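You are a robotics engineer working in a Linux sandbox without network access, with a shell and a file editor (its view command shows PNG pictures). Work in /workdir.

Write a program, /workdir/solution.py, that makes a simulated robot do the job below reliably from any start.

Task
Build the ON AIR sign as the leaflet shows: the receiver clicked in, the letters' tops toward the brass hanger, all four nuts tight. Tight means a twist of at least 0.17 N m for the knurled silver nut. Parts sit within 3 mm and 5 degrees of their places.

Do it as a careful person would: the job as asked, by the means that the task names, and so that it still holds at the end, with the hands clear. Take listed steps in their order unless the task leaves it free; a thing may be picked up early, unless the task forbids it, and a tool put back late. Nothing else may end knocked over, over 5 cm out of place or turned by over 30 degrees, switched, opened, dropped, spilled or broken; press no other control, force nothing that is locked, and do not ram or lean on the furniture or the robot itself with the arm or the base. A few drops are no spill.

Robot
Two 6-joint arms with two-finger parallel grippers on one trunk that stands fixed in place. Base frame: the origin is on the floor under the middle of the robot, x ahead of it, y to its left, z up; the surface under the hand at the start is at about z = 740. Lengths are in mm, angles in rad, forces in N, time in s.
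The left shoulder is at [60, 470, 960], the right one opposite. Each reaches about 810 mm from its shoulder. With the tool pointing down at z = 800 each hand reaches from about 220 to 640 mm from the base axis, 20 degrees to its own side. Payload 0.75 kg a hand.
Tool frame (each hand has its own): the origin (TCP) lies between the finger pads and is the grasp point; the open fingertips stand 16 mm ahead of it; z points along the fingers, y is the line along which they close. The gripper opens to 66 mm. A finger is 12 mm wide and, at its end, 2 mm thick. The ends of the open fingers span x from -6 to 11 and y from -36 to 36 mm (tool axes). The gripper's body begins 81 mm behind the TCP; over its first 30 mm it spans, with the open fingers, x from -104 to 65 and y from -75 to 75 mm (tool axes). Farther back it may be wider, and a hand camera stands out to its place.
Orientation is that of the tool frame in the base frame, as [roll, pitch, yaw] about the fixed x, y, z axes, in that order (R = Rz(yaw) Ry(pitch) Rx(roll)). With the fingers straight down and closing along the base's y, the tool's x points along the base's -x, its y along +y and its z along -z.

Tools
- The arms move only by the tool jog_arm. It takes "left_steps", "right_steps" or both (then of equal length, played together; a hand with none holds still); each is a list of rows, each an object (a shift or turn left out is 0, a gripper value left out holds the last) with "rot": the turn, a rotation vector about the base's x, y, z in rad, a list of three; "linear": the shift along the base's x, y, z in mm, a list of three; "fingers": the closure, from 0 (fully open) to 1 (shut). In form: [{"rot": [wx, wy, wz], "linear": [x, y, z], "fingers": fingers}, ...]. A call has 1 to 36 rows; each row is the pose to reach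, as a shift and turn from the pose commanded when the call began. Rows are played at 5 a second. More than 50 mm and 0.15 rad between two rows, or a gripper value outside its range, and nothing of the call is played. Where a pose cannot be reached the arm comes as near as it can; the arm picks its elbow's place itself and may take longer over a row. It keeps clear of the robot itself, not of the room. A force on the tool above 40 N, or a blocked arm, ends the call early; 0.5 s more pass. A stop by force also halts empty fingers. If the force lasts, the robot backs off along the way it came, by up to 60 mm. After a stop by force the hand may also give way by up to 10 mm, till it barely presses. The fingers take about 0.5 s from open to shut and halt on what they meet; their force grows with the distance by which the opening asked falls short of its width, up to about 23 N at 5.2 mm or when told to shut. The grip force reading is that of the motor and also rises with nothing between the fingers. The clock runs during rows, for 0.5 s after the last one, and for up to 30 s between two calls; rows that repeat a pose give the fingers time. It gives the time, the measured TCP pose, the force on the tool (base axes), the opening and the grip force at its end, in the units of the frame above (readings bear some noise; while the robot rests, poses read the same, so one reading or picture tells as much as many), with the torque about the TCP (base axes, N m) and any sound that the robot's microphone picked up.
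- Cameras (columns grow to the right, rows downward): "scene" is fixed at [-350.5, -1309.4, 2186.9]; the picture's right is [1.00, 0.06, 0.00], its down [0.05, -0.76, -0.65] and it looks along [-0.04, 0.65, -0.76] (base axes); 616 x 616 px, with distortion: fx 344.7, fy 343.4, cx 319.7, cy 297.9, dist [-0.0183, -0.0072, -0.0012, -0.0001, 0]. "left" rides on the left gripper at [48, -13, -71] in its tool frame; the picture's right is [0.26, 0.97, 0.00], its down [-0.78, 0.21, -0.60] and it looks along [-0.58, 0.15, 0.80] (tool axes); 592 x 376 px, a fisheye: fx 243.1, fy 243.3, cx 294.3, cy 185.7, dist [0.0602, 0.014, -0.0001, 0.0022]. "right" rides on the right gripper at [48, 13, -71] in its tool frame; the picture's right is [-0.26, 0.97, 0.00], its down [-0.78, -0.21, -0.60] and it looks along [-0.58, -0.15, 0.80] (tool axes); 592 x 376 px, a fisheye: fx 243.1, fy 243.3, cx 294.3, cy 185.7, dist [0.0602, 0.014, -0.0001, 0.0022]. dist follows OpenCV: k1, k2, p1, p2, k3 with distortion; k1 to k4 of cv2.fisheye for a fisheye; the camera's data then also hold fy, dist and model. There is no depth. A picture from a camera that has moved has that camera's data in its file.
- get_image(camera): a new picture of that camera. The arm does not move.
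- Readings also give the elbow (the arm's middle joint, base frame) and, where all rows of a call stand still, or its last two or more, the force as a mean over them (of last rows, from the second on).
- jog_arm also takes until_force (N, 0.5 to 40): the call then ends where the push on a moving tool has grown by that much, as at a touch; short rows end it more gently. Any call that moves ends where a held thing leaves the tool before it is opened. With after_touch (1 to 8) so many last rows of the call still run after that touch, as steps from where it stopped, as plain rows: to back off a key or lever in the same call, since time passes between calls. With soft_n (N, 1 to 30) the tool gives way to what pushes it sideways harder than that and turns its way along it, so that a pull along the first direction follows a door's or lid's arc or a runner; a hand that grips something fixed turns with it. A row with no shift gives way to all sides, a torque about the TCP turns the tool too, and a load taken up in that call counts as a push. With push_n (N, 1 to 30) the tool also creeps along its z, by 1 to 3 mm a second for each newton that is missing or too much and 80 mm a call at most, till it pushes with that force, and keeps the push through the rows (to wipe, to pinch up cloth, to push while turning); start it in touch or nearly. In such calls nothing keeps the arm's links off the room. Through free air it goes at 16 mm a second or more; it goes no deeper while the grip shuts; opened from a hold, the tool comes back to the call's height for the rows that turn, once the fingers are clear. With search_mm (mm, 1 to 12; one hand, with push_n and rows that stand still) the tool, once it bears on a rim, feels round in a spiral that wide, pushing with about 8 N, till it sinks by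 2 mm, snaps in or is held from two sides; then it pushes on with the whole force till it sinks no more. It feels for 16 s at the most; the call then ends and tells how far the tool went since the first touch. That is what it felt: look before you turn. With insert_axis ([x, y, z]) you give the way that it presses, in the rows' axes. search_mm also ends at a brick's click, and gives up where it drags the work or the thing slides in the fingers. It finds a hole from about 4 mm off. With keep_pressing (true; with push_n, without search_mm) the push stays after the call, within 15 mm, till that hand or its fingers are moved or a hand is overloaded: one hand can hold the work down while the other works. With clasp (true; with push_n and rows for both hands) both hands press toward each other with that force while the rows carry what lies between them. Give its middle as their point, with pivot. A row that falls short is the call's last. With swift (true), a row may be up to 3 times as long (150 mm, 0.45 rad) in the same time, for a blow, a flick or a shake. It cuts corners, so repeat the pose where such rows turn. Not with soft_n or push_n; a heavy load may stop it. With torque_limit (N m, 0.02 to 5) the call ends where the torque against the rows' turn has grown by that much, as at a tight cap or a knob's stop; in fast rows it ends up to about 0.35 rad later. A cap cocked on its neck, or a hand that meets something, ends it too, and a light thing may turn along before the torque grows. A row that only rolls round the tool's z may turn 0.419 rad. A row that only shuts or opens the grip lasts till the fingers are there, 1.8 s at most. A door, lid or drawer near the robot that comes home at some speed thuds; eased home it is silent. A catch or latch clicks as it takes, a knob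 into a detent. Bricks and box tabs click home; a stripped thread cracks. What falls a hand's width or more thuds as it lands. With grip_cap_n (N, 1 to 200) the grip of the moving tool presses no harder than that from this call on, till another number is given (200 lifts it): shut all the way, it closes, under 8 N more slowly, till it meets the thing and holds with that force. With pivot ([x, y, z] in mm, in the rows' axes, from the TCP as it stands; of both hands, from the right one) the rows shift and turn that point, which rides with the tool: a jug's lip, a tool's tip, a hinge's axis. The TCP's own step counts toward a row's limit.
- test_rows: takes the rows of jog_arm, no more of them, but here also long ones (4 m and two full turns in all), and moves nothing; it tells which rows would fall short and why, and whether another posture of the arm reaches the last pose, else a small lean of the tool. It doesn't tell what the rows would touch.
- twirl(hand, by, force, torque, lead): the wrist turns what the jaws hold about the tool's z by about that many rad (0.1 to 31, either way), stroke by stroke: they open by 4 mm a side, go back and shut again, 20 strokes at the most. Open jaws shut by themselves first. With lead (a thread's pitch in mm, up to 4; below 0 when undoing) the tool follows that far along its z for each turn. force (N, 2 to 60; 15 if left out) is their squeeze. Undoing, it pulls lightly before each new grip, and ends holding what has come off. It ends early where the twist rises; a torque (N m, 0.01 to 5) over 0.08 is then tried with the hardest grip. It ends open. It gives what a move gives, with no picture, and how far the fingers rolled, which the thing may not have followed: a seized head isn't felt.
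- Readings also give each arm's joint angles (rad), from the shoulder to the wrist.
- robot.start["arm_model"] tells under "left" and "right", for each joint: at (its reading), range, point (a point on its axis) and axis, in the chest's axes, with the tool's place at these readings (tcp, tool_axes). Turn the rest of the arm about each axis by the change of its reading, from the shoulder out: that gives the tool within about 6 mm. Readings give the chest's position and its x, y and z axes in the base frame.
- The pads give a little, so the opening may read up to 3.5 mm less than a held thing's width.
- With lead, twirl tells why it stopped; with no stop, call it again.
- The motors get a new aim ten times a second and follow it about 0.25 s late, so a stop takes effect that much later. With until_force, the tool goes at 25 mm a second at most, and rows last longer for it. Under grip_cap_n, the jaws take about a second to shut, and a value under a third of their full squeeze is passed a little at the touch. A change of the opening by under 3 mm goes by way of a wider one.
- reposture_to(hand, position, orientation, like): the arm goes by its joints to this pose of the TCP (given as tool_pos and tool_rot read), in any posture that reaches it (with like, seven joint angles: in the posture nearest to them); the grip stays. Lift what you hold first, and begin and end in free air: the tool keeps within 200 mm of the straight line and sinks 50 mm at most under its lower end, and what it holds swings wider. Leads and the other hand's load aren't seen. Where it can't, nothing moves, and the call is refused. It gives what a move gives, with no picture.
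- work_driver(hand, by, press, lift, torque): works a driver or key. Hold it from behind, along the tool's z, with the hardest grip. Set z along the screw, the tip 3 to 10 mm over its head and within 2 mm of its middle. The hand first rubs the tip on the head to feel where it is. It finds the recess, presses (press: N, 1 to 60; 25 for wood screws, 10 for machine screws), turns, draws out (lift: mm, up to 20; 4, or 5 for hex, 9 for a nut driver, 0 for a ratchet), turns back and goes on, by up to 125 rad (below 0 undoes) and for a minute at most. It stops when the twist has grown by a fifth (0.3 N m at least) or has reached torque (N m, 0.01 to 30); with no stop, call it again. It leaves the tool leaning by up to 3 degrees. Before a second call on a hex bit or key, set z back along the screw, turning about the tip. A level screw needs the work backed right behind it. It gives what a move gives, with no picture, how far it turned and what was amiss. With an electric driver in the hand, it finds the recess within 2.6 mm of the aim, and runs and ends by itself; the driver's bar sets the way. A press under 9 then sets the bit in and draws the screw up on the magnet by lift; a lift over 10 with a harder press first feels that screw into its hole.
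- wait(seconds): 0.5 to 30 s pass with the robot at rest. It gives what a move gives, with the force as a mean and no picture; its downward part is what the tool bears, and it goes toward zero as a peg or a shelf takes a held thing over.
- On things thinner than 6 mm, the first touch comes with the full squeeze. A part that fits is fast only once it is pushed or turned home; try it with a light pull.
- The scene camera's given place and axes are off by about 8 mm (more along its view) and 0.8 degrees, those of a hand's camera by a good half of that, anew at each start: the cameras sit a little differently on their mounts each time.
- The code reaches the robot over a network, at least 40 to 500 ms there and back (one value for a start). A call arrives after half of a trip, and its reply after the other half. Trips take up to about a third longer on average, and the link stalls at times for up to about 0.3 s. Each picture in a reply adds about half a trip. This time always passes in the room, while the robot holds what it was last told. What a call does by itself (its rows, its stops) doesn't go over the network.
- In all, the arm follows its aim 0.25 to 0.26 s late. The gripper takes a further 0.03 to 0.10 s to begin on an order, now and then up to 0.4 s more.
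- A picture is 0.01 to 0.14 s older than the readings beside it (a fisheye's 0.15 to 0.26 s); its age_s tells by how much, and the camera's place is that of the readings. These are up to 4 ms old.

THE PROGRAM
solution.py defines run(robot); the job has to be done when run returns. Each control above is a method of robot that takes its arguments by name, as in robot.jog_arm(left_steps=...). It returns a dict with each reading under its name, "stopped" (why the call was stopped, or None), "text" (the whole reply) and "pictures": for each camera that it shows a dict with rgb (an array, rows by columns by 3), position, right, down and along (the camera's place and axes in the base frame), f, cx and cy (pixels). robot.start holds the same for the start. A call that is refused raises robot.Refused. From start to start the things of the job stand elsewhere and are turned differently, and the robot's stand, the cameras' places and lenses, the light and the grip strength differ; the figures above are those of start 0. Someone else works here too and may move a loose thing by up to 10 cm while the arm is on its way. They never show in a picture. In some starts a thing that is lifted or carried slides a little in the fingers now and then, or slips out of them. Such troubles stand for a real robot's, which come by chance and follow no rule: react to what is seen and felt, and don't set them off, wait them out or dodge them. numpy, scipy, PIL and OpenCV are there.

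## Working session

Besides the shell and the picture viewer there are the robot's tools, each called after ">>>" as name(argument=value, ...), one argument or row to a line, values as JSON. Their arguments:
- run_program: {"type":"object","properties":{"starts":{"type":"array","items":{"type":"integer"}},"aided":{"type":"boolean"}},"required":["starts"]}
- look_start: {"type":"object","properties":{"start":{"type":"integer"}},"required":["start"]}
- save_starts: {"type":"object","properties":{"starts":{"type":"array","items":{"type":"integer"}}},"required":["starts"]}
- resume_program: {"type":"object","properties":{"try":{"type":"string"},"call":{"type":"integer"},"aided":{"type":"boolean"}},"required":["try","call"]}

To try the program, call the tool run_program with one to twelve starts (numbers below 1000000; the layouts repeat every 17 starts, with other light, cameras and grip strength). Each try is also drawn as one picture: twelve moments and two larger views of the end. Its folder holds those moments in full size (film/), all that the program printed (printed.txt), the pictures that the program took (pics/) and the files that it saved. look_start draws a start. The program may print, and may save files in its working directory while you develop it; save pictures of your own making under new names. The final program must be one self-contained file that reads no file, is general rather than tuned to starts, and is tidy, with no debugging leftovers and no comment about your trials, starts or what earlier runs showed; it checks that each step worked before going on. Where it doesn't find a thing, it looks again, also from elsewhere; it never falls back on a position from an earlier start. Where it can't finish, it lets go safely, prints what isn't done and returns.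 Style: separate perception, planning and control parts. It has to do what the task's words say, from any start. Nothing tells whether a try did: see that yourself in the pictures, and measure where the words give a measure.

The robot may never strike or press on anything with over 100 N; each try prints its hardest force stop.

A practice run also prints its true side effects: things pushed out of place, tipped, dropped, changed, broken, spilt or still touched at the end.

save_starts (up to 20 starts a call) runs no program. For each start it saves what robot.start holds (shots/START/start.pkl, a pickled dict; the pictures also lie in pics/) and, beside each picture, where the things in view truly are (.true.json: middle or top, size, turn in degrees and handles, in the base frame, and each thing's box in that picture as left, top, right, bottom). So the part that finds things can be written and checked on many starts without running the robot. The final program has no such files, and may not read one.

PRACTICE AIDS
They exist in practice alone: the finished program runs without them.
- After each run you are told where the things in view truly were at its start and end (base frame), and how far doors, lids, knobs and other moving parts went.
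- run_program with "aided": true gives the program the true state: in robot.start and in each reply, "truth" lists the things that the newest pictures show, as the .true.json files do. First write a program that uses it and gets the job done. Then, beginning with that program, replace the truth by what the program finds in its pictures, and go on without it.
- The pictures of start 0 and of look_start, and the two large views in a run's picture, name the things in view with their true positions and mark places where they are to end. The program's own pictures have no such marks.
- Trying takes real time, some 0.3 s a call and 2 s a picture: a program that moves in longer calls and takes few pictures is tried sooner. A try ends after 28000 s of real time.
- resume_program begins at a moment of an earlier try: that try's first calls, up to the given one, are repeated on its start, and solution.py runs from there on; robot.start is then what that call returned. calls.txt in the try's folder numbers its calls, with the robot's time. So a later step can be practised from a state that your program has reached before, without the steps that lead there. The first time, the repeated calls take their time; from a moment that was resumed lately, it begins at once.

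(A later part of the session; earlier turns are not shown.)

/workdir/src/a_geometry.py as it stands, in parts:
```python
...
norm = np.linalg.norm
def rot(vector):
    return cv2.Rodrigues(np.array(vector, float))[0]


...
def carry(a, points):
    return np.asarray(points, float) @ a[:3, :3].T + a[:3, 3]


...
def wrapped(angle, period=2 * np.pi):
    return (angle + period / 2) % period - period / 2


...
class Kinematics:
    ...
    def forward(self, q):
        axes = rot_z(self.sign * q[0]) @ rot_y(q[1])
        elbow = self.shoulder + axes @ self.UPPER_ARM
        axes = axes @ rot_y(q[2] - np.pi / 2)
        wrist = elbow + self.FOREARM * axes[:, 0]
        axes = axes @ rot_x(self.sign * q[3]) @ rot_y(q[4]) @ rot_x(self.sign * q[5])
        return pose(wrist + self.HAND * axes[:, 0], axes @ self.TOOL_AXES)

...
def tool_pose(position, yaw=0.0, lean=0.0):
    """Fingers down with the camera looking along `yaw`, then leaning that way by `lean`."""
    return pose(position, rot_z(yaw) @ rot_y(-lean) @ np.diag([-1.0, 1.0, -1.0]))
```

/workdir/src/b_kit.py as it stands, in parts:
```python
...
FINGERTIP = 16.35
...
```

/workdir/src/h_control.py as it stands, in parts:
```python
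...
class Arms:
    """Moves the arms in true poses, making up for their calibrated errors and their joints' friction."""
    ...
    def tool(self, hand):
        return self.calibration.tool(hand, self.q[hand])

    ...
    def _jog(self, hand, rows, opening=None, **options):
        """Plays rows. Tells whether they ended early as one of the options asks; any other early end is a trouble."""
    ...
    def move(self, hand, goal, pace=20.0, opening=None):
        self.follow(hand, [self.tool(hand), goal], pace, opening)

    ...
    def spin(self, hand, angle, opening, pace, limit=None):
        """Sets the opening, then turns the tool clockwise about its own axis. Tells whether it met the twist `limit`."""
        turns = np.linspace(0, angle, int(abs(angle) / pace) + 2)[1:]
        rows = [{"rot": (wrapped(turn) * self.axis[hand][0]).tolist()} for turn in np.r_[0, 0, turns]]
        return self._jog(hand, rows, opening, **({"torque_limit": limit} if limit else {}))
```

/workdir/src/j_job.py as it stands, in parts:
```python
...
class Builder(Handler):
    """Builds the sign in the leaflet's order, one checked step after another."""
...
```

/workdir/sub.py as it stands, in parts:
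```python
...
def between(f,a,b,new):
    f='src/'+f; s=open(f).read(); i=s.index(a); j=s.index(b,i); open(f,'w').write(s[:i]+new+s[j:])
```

```bash
cd /workdir; for f in runs/0{0[6-9],1[0-4]}_start*/trace.txt; do awk -v f=$f '/ TAKE | FIT |SLIDE/{last=$1" "$2" "$3} /jog .*held thing left/ && !/torque_limit/{print f, last, "->", substr($0,1,110)} /SETBACK.*(slipped out|has slid)/{print f,last,"->",$0}' $f; done | grep -v "FIT nut" | cut -c1-220
```

```text
runs/014_start208/trace.txt 200 TAKE plate -> 208 jog right {} [ 507.08 -185.    816.63] [2.0, 1.0, 0.6] 0.00 stopped in row 10 (right hand): the held thing
```

```bash
cd /workdir; cat src/f_scene.py; sed -n 1,30p src/a_geometry.py
```

```text
# =====================================================================================
# Perception: the sign as built so far, and what the hands hold
# =====================================================================================

@dataclass
class Scene:
    """What lies where, and how far the sign has got. Its parts are (kind, stud) pairs; the stud may be None."""
    parts: list = field(default_factory=list)
    panels: dict = field(default_factory=dict)
    rests: dict = field(default_factory=dict)
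    bare: np.ndarray = None
    edge: float = None
    fitted: set = field(default_factory=set)
    fastened: set = field(default_factory=set)
    nut_turns: dict = field(default_factory=dict)
    # Spots to look at again right away, spots that a panel used to cover, and spots where a grasp came to nothing.
    unsure: list = field(default_factory=list)
    uncovered: list = field(default_factory=list)
    misses: list = field(default_factory=list)
    # The (hand, tool pose) pairs at which something went wrong.
    mishaps: list = field(default_factory=list)

    def has(self, kind, stud=None):
        return (kind, stud) in self.fitted

    def misses_at(self, xy):
        return sum(norm(xy - spot) < 12 for spot in self.misses)

    def stack_height(self, stud):
        return max([0.0] + [SEAT[kind] for kind, at in self.fitted if at in (stud, None) and kind != "receiver"])

    def things(self):
        return self.parts + list(self.panels.values())

    def loose(self, kind):
        return [part for part in self.parts if part.kind == kind and self.misses_at(part.xy) < 3]

    def add(self, thing):
        if thing.kind in PANELS:
            self.panels[thing.kind] = thing
        else:
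            self.parts.append(thing)

    def remove(self, thing):
        self.parts = [part for part in self.parts if part is not thing]
        self.panels.pop(thing.kind, None)

    def doubt(self, thing):
        self.remove(thing)
        self.unsure.append(thing.xy)
        self.misses.append(thing.xy)


def lies_over(panel, xy, margin):
    return bool(np.all(np.abs(carry(inverse(panel), np.r_[xy, panel[2, 3]])[:2]) < np.add(PANEL, margin)))


def update_parts(scene, views, calibration):
    """Strikes off the parts that these views show to be gone, and adds the new ones."""
    def gone(part):
        face = carry(part.pose, edge_circle(np.zeros(3), 6.5, ANY, 12)[:, :3])
        return any(looks_bare(view, calibration.camera(view), face) > 0.9 for view in views
                   if norm(calibration.camera(view)[:3, 3] - part.pose[:3, 3]) < 330)

    covers = [calibration.board()] + [panel.pose for panel in scene.panels.values()]
    found = [part for part in spot_small_parts(views, calibration)
             if part.weight > 0.15 and not any(lies_over(cover, part.xy, -2) for cover in covers)]
    kept = [old for old in scene.parts if all(norm(old.xy - new.xy) > 17 for new in found) and not gone(old)]
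    scene.parts = found + kept
    trace("parts", *["%s(%d,%d)%.1f" % (part.kind, *part.xy, part.weight) for part in scene.parts])


def near_edge(wood, points):
    """Where the table begins, seen from the robot."""
    solid = np.lib.stride_tricks.sliding_window_view(wood[np.abs(points[:, 0, 1]) < 350], 5, axis=1).all(axis=2)
    return float(np.median(points[0, solid.argmax(axis=1), 0]))


def map_bare_table(scene, views, calibration):
    """Marks where there is table with nothing on it but the board or small parts."""
    likeness, points = mosaic(views, calibration, "table", TABLE, GRID)
    bare = np.nan_to_num(likeness) > 0.55
    if scene.edge is None:
        scene.edge = near_edge(bare, points)
    bare |= np.all(np.abs(carry(inverse(calibration.board()), points)[..., :2]) < np.add(PANEL, (12, 28)), axis=2)
    for part in scene.parts:
        bare |= norm(points[..., :2] - part.xy, axis=2) < RADIUS[part.kind] + 14
    bare = cv2.morphologyEx(bare.astype(np.uint8), cv2.MORPH_CLOSE, np.ones((4, 4), np.uint8))
    bare = (bare > 0) & (points[..., 0] > scene.edge)
    scene.bare = bare if scene.bare is None else bare | scene.bare


def take_stock(scene, views, calibration):
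    """Brings the scene up to date with these views."""
    for kind in PANELS:
        if kind not in scene.panels and not scene.has(kind):
            panel = spot_panel(views, calibration, kind)
            if panel is not None:
                scene.add(panel)
        if kind in scene.panels and scene.bare is None:
            rest = spot_rest(views, calibration, scene.panels[kind])
            if rest is not None:
                scene.rests[kind] = rest
    update_parts(scene, views, calibration)
    map_bare_table(scene, views, calibration)


def seat_pose(kind, stud=None):
    """A part's place on the board."""
    xy = SOCKET_AT if kind == "receiver" else (0, 0) if stud is None else STUDS[stud]
    return level_pose(xy, SEAT[kind])


def sign_outline(eye, scene, load=None):
    """The board with what is on it, less what is hidden. `load` is a held thing with its pose in the board's axes."""
    things = [Thing(kind, seat_pose(kind, stud)) for kind, stud in scene.fitted if kind != "receiver"]
    things += [] if load is None else [load]
    edges = [board_outline(eye, scene.has("receiver"))]
    for stud, xy in enumerate(STUDS):
        if not scene.has("nut", stud):
            edges.append(stud_outline(eye, xy, scene.stack_height(stud)))
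        if scene.has("short", stud):
            edges.append(foot_outline(eye, np.r_[xy, SEAT["frame"]], "short"))
    if scene.has("frame"):
        edges.append(lifted(fitted_frame_outline(eye - SEAT["frame"] * UP), SEAT["frame"]))
    edges = np.vstack(edges)
    for thing in things:
        edges = edges[~hides(thing.kind, thing.pose, eye, edges[:, :3])]
    if scene.has("plate"):
        letters = lifted(plate_outline(eye - SEAT["plate"] * UP)[::3], SEAT["plate"])
        if load is not None:
            letters = letters[~hides(load.kind, load.pose, eye, letters[:, :3])]
        edges = np.vstack([edges, letters])
    return edges


def track_board(view, calibration, scene, load=None):
    """The board as this view shows it, which also refines the calibration; None if it isn't near its place."""
    camera, guess = calibration.camera(view), calibration.board()
    over = load and Thing(load.kind, inverse(guess) @ calibration.tool(view.hand, view.q) @ load.pose)
    outline = functools.partial(sign_outline, scene=scene, load=over)
    doubt = 2 * calibration.board_doubt(view) + spread(1.5, 0.1, 0.001, 0.015)
    play = 1.3 if scene.has("frame") else 0.8
    fit = fit_outline([(view, camera, outline)], guess, doubt, (5, 3, 2, 2), play)
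    for span, turn in ((8, 0.06), (22, 0.2)):
        if fit.share < 0.72:
            start = slide_outline(view, camera, outline, guess, span, np.linspace(-turn, turn, 7))
            other = fit_outline([(view, camera, outline)], start, doubt, (5, 3, 2, 2), play)
            fit = other if other.agreeing > 1.1 * fit.agreeing and other.share > fit.share else fit
    change = step_between(guess, fit.pose)
    trace("board", view.hand, fit.shown, fit.share, change[:3], np.degrees(change[3:]))
    if fit.share < (0.5 if norm(change[:2]) < 4 else 0.62) or fit.agreeing < 25:
        return guess if fit.shown < 40 else None
    seen = inverse(camera) @ fit.pose
    calibration.loosen_board(0.3 + max(0.0, norm(change[:2]) - 1), 0.003 + abs(change[5]))
    calibration.learn(view, fit)
    return calibration.camera(view) @ seen


def find_board_again(views, calibration, scene):
    """Looks for the board, by the topmost panel on it, all round its last place. Tells whether it was found."""
    last = calibration.board()
    kind, height = next((entry for entry in (("plate", SEAT["plate"] + LETTER_AXIS), ("frame", SEAT["frame"]))
                         if scene.has(entry[0])), ("board", 0.0))
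    for spot in spot_flat_things(views, calibration, kind, last[2, 3] + height, 2, around(last[:2, 3], 260)):
        yaw = yaw_of(last) + wrapped(yaw_of(spot) - yaw_of(last), np.pi)
        calibration.set_board(level_pose(spot[:2, 3], 0, yaw), 6, 0.05)
        if sum(track_board(view, calibration, scene) is not None for view in views) > len(views) / 2:
            return True
    calibration.set_board(last, 6, 0.05)
    return False


def refit_part(view, camera, part, span):
    """A small part near where it was last seen, or None."""
    if part.kind in ROUND:
        outlines, turns = [OUTLINES[part.kind], functools.partial(held_round_outline, kind=part.kind)], (0.0,)
    else:
        outlines, turns = [OUTLINES[part.kind]], np.linspace(-0.15, 0.15, 5)
    for outline, least in zip(outlines, (0.55, 0.7)):
        start = slide_outline(view, camera, outline, part.pose, span, turns)
        fit = fit_outline([(view, camera, outline)], start, spread(4, 0.7, 0.01, 0.1), (5, 3, 2))
        trace("part", part.kind, fit.shown, fit.share, step_between(part.pose, fit.pose)[:3])
        if fit.share > least and fit.agreeing >= 15:
            return level_pose(fit.pose[:2, 3], part.pose[2, 3], yaw_of(part.pose if part.kind in ROUND else fit.pose))
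    return None


def gripped(thing, tool, grip):
    """A thing's pose in the tool's axes, once the closing fingers have centred it and squared it up."""
    held, planned = inverse(tool) @ thing.pose, inverse(grip)
    if thing.kind not in ROUND:
        held = pose(axes=rot_z(-rotvec(held[:3, :3] @ planned[:3, :3].T)[2])) @ held
    held[1, 3] = planned[1, 3]
    return held


def has_slid(kind, held, grip):
    """Whether a held thing has moved so far in the fingers that it had better be taken anew."""
    change = step_between(inverse(grip), held)
    shift, tilt = (3.5, 0.07) if kind == "nut" else (8.0, 0.2)
    return norm(change[:2]) > shift or norm(change[3:5]) > tilt


def measure_held(view, mount, kind, guess):
    """A held thing's pose in the tool's axes, or None where it isn't seen there."""
    outline = functools.partial(held_round_outline, kind=kind) if kind in ROUND else OUTLINES[kind]
    shots = [(view, mount, outline)]
    if kind in PANELS:
        fit = fit_outline(shots, guess, spread(3, 3, 0.05, 0.03), (12, 8, 5, 3, 2, 2))
    else:
        fit = fit_outline(shots, guess, spread(2, 1.5, 0.08, 0.03), (8, 5, 3, 2))
        if norm(step_between(guess, fit.pose)[3:5]) < 0.04:
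            fit = fit_outline(shots, guess, spread(2, 0.7, 0.0005, 0.03), (8, 5, 3, 2))
    if fit.share < 0.7:
        for tip in ((0, 0), (0.15, 0), (-0.15, 0), (0, 0.15), (0, -0.15)):
            start = slide_outline(view, mount, outline, guess @ pose(axes=rot([*tip, 0])), 8)
            other = fit_outline(shots, start, spread(4, 4, 0.12, 0.08), (10, 6, 4, 2, 2))
            fit = other if other.agreeing > 1.15 * fit.agreeing else fit
    change = step_between(guess, fit.pose)
    trace("held", kind, fit.shown, fit.share, fit.pose[:3, 3], change[:3], np.degrees(change[3:]))
    return fit.pose if fit.share > 0.5 else None


def seated_share(view, camera, board, kind, stud):
    """How much of a round part's outline the view shows in its place on the board."""
    outline = functools.partial(held_round_outline, kind=kind)
    fit = fit_outline([(view, camera, outline)], board @ seat_pose(kind, stud), spread(0.5, 0.5, 0.003, 0.003), (3, 2))
    trace("seated", kind, stud, fit.shown, fit.share, step_between(board @ seat_pose(kind, stud), fit.pose)[:3])
    return fit.share


"""Builds the ON AIR sign.

Parts of this file: geometry and the kit's measures, perception, planning, control, the job.
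Lengths are in mm, angles in rad. A pose is a 4 x 4 matrix; a step is six numbers, a shift and
a rotation vector in the pose's own axes.
"""
import functools
import itertools
import re
from dataclasses import dataclass, field, replace

import cv2
import numpy as np
from scipy.spatial import cKDTree
from scipy.spatial.transform import Rotation

# =====================================================================================
# Geometry
# =====================================================================================

HANDS = ("left", "right")
UP = np.array([0.0, 0.0, 1.0])
norm = np.linalg.norm


def rot(vector):
    return cv2.Rodrigues(np.array(vector, float))[0]


def rotvec(matrix):
```

```bash
cd /workdir; cat build.sh; cat sub.py; sed -n 115,131p src/c_edges.py; grep -h "STEP nut \[0, 1, 2, 3\]" runs/014_start{207,213,219,206,212,217}/trace.txt; cat toy.py | head -80
```

```text
#!/bin/bash
# ./build.sh [RUN CALL [extra.py]] -> dev build with recorder (optionally with a snapshot for resume_program)
cd /workdir; cat src/[a-z]_*.py src/dev.py > solution.py
if [ -n "$1" ]; then python - "$1" "$2" <<'P'
import pickle,sys,zlib,base64
S=pickle.load(open(f'runs/{sys.argv[1]}/snaps.pkl','rb'))
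open('solution.py','a').write('\nRESUME = %r\n'%base64.b64encode(zlib.compress(pickle.dumps(S[int(sys.argv[2])],protocol=4))).decode())
P
fi
[ -n "$3" ] && cat $3 >> solution.py
python -c "import ast;ast.parse(open('solution.py').read())"; python -m pyflakes solution.py 2>/dev/null | grep -v "REC\|BUILDER"; true
def sub(f,a,b,n=1):
    f='src/'+f; s=open(f).read(); assert s.count(a)==n,(f,a,s.count(a)); open(f,'w').write(s.replace(a,b))
def between(f,a,b,new):
    f='src/'+f; s=open(f).read(); i=s.index(a); j=s.index(b,i); open(f,'w').write(s[:i]+new+s[j:])

def silhouette(top, depth, eye, least=0.03):
    """Of a slab: its top edges on the far side, its bottom edges on the near side."""
    face = facing(top, eye)
    bottom = top[face > least].copy()
    bottom[:, 2] -= depth
    bottom[:, 8] = -1
    return np.vstack([top[face <= 0.03], bottom])


SPINE, SPINE_ALONG = letter_spine(2.5)
SPINE_TREE = cKDTree(letter_spine(1.0)[0])


def on_letter(xy, margin):
    return np.isfinite(SPINE_TREE.query(xy, distance_upper_bound=LETTER_RADIUS + margin)[0])

555 STEP nut [0, 1, 2, 3] t 1019.30
600 STEP nut [0, 1, 2, 3] t 1106.50
538 STEP nut [0, 1, 2, 3] t 877.90
444 STEP nut [0, 1, 2, 3] t 872.90
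654 STEP nut [0, 1, 2, 3] t 1091.30
597 STEP nut [0, 1, 2, 3] t 998.00
# kinematic toy world: exercises the job's logic without pictures
from t14 import *
import dv,random,sys
G=vars(dv); LOG=[]
def tr(*a):
    if a[0] in SHOW: print(*a)
SHOW=set(sys.argv[3].split(',')) if len(sys.argv)>3 else {'SETBACK'}
for n in ('trace_jog','trace_aim','trace_seated'): G[n]=lambda *a:None
G['trace']=tr
class Robot:
    class Refused(Exception): pass
    def __init__(s,p):
        s.K={h:Kinematics(h) for h in HANDS}; s.p=p; s.t=0
        s.cmd={'left':tool_pose([350,33,1010]),'right':tool_pose([395,-294,1050])}; s.gap={h:66. for h in HANDS}; s.turn=0
        pic=dict(position=[0,0,0],right=[1,0,0],down=[0,1,0],along=[0,0,1]); s.start=dict(s.reply(),pictures={h:pic for h in HANDS})
    def reply(s,stopped=None,heard=None):
        r={'stopped':stopped,'t':s.t,'heard':heard,'text':''}
        for h in HANDS:
            K=s.K[h]; q=K.backward(s.cmd[h]); assert q is not None
            reach=norm((carry(K.forward(q),-K.HAND*UP)-K.shoulder)[:2])/500
            T=K.forward(q-np.array([0.0,0.005-0.0256*reach,-0.013,-0.001,0.004,0.005]))
            r.update({h+'_tool_pos':T[:3,3],h+'_tool_rot':Rotation.from_matrix(T[:3,:3]).as_euler('xyz'),h+'_finger_gap':s.gap[h],h+'_finger_force':0,h+'_moment':[0,0,.1],h+'_wrist_force':[0,0,0],h+'_joint angles':np.insert(q,2,0)})
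        return r
    def jog_arm(s,**k):
        h='left' if 'left_steps' in k else 'right'; rows=k[h+'_steps']; C=s.cmd[h]; prev=C
        assert 1<=len(rows)<=36
        for r in rows:
            T=pose(C[:3,3]+r.get('linear',[0,0,0]),rot(r.get('rot',[0,0,0]))@C[:3,:3]); d=step_between(prev,T); prev=T
            if norm(d[:3])>50 or norm(d[3:])>(.419 if norm(d[3:5])<.02 and norm(d[:3])<.1 else .15): print('REFUSED',d); raise s.Refused('long')
        s.cmd[h]=T; s.t+=len(rows)*.2+.8; stopped=None
        f=rows[-1].get('fingers')
        if f is not None: s.gap[h]=66*(1-f) if f<1 else s.width
        if 'torque_limit' in k:
            s.turn+=1
            if k['torque_limit']==.17 and len(rows)>30 and random.random()<.8: stopped='the torque grew'
        if not stopped and random.random()<s.p:
            stopped='left the tool' if B.load[h] and random.random()<.5 else 'force'
            if stopped!='force': 
                s.gap[h]=0; ld=B.load[h]; WORLD.append(Thing(ld.kind,ld.source))
        return s.reply(stopped,'snap' if k.get('push_n',0)>10 and random.random()<.4 else None)
def stock(scene,views,cal):
    if scene.bare is None: vars(scene).update({k:v for k,v in vars(S).items() if k in ('parts','panels','rests','bare','edge')})
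    if 'plate' not in scene.panels or norm(scene.panels['plate'].xy-P0)>30: WORLD.extend(HIDDEN); HIDDEN.clear()
    while WORLD: scene.add(WORLD.pop())
G['take_stock']=stock; G['fit_mount']=lambda v,n:(n,1); G['measure_held']=lambda *a:None
def cob(v,cal): cal.set_board(C.board(),1,.01); return {'l':1}
G['calibrate_on_board']=cob
G['track_board']=lambda v,cal,sc,ld=None: None if random.random()<R.p*3 else cal.board()
G['find_board_again']=lambda *a:True
Arms.look=lambda s,h:View(h,s.q[h],s.gap(h),None,None); Arms.prepare=lambda s,v:v
Handler.refit=lambda s,h,t,sp: random.random()>R.p*3
_d=Scene.doubt
def doubt(s,t): _d(s,t); WORLD.append(t)
Scene.doubt=doubt
_c=Handler.close_on
def close_on(s,g,k): R.width=g.width-1; _c(s,g,k)
Handler.close_on=close_on
_r=Builder.return_to
def ret(s,k,st): R.width=24 if k=='nut' else 0; _r(s,k,st)
Builder.return_to=ret
_dp=Builder.depths
def dp(s,h,seat):
    r=_dp(s,h,seat); return (np.array([1.]),.5) if s.load[h].kind=='nut' else r
Builder.depths=dp
import collections; SB=collections.Counter()
def tr(*a):
    if a[0]=='SETBACK': SB[str(a[1])[:44]]+=1
    elif a[0] in SHOW: print(*a)
G['trace']=tr
for s in eval(sys.argv[1]):
    random.seed(s); C,S,P=scene_of(s); WORLD=[]; P0=S.panels['plate'].xy
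    HIDDEN=[Thing(k,level_pose(c,TABLE+HEIGHT[k],y)) for k,c,y in truth(s) if k in ROUND and lies_over(S.panels['plate'].pose,c[:2],-2)]
    for k in ROUND:
        if sum(t.kind==k for t in S.parts+HIDDEN)<4: WORLD.append(Thing(k,level_pose((560,-20),TABLE+HEIGHT[k])))
    R=Robot(float(sys.argv[2])); B=Builder(R); t0=time.time()
    G['print']=lambda *a:None
    B.build(); B.stand_clear(); print(s,'undone',len(B.undone()),dict(SB),SB.clear() or '','t %.0f'%R.t,'cpu %.0f'%(time.time()-t0),flush=True)
```

```bash
cd /workdir; cp -r src old/src_014; cat > tmp/e.py <<'EOF'
from sub import *
between('h_control.py','    def spin(self','\n\n' if False else 'return self._jog(hand, rows, opening, **({"torque_limit"','''    def spin(self, hand, angle, opening, pace, limit=None, along=0.0):
        """Sets the opening, then turns the tool clockwise by its wrist alone, about the point `along` between the
        fingertips. Tells whether it met the twist `limit`."""
        kinematics = self.calibration.kinematics[hand]
        wrist = -kinematics.HAND * self.axis[hand][0]
        axis = kinematics.forward(self.q[hand])[:3, 0] * along + FINGERTIP * self.axis[hand][0] - wrist
        turns = np.outer(wrapped(np.r_[0, np.linspace(0, angle, int(abs(angle) / pace) + 2)]), axis / norm(axis))
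        rows = [{"rot": turn.tolist(), "linear": (wrist - rot(turn) @ wrist).tolist()} for turn in turns]
        ''')
EOF
python3 -c "exec(open('tmp/e.py').read())"; tail -14 src/h_control.py
cat > x7.py <<'EOF'


def _test(self):
    arms = self.arms
    for hand, side in self.SIDE.items():
        arms.move(hand, tool_pose([380, 120 * side if side > 0 else -300, 960]))
        for pace, extra in ((0.4, {}), (0.4, {"swift": True}), (0.3, {}), (0.14, {})):
            for along in (3.5,):
                jog = arms.robot.jog_arm
                arms._jog = functools.partial(Arms._jog, arms, **extra)
                p0 = carry(arms.tool(hand), [along, 0, FINGERTIP]); out = []
                try:
                    for angle in (1.2, 1.2, -1.2, -1.2, -1.2, -1.2, 2.4):
                        t = arms.reading["t"]
                        arms.spin(hand, angle, 30, pace, 0.3, along)
                        out.append((carry(arms.tool(hand), [along, 0, FINGERTIP]) - p0).round(1).tolist())
                    print(hand, pace, extra, out, arms.reading["t"] - t)
                except Trouble as e:
                    print(hand, pace, extra, e)
                del arms._jog
    raise SystemExit("test only")


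Builder.build = _test
EOF
./build.sh "" "" x7.py
```

```text
        axis = self.calibration.kinematics[hand].forward(self.q[hand])[:3, 2]
        return -float(axis @ self.reading[hand + "_moment"])

    def spin(self, hand, angle, opening, pace, limit=None, along=0.0):
        """Sets the opening, then turns the tool clockwise by its wrist alone, about the point `along` between the
        fingertips. Tells whether it met the twist `limit`."""
        kinematics = self.calibration.kinematics[hand]
        wrist = -kinematics.HAND * self.axis[hand][0]
        axis = kinematics.forward(self.q[hand])[:3, 0] * along + FINGERTIP * self.axis[hand][0] - wrist
        turns = np.outer(wrapped(np.r_[0, np.linspace(0, angle, int(abs(angle) / pace) + 2)]), axis / norm(axis))
        rows = [{"rot": turn.tolist(), "linear": (wrist - rot(turn) @ wrist).tolist()} for turn in turns]
        return self._jog(hand, rows, opening, **({"torque_limit": limit} if limit else {}))
```

>>> run_program(
  starts=[0],
)

```text
start 0: the program crashed; ended at 114 s after 51 calls; force stops 0; side effects: none; picture: runs/015_start0/film.png
truly, at the start (base frame, mm): studded back board middle [473.0, -115.0, 774.0], turned -91.0 degrees; gold frame middle [495.0, 190.0, 757.0], turned -90.0 degrees; lettered clear plate middle [492.0, -442.0, 759.0], turned 72.0 degrees; long silver spacer middle [314.0, 126.0, 752.0], turned -136.0 degrees; short black spacer middle [292.0, 72.0, 747.0], turned -123.0 degrees; long silver spacer middle [347.0, -156.0, 752.0], turned 145.0 degrees; short black spacer middle [349.0, -264.0, 747.0], turned -14.0 degrees; long silver spacer middle [241.0, 162.0, 752.0], turned -100.0 degrees; short black spacer middle [444.0, 48.0, 747.0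], turned -152.0 degrees; long silver spacer middle [354.0, -330.0, 752.0], turned -100.0 degrees; short black spacer middle [272.0, -436.0, 747.0], turned -129.0 degrees; white receiver middle [325.0, -97.0, 748.0], turned -106.0 degrees; knurled silver nut middle [318.0, 170.0, 747.0], turned -9.0 degrees; knurled silver nut middle [279.0, -328.0, 747.0], turned 93.0 degrees; knurled silver nut middle [606.0, 32.0, 747.0], turned 114.0 degrees; knurled silver nut middle [250.0, -200.0, 747.0], turned 160.0 degrees
truly, at the end (base frame, mm): studded back board middle [473.0, -115.0, 774.0], turned -91.0 degrees; gold frame middle [495.0, 190.0, 757.0], turned -90.0 degrees; lettered clear plate middle [492.0, -442.0, 759.0], turned 72.0 degrees; long silver spacer middle [314.0, 126.0, 752.0], turned -136.0 degrees; short black spacer middle [292.0, 72.0, 747.0], turned -123.0 degrees; long silver spacer middle [347.0, -156.0, 752.0], turned 145.0 degrees; short black spacer middle [349.0, -264.0, 747.0], turned -14.0 degrees; long silver spacer middle [241.0, 162.0, 752.0], turned -100.0 degrees; short black spacer middle [444.0, 48.0, 747.0], turned -152.0 degrees; long silver spacer middle [354.0, -330.0, 752.0], turned -100.0 degrees; short black spacer middle [272.0, -436.0, 747.0], turned -129.0 degrees; white receiver middle [325.0, -97.0, 748.0], turned -106.0 degrees; knurled silver nut middle [318.0, 170.0, 747.0], turned -9.0 degrees; knurled silver nut middle [279.0, -328.0, 747.0], turned 93.0 degrees; knurled silver nut middle [606.0, 32.0, 747.0], turned 114.0 degrees; knurled silver nut middle [250.0, -200.0, 747.0], turned 160.0 degrees
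left 0.4 {} the left arm fell short of a pose
left 0.4 {'swift': True} the left arm fell short of a pose
left 0.3 {} the left arm fell short of a pose
left 0.14 {} the left arm fell short of a pose
right 0.4 {} [[-0.0, 0.0, 0.1], [-0.1, -0.3, -0.1], [-1.4, 0.3, 0.3], [-1.0, -0.1, 0.2], [0.1, -0.6, 0.5], [-0.6, -0.2, 0.6], [0.1, 1.0, 0.7]] 2.3000000000000043
right 0.4 {'swift': True} [[-0.1, -0.8, 0.1], [-1.2, -1.1, -0.0], [-1.7, -0.8, 0.2], [-1.3, -0.5, 0.5], [-1.1, -0.4, 0.3], [-1.7, -0.7, 0.4], [-1.1, -0.5, 0.4]] 2.3000000000000114
right 0.3 {} [[0.9, 0.5, 0.1], [1.0, -0.0, 0.5], [0.8, 0.2, 0.2], [0.8, 0.2, 0.4], [-0.5, -0.5, 0.4], [-0.4, 0.0, 0.8], [0.5, 0.3, 0.4]] 2.9000000000000057
right 0.14 {} [[-0.3, -0.4, 0.1], [0.7, -0.5, 0.1], [0.0, 0.6, 0.2], [-0.3, -0.6, 0.0], [-0.9, -0.2, 0.3], [-0.3, -0.8, 0.5], [-0.2, 1.0, 0.6]] 4.799999999999997
test only
```

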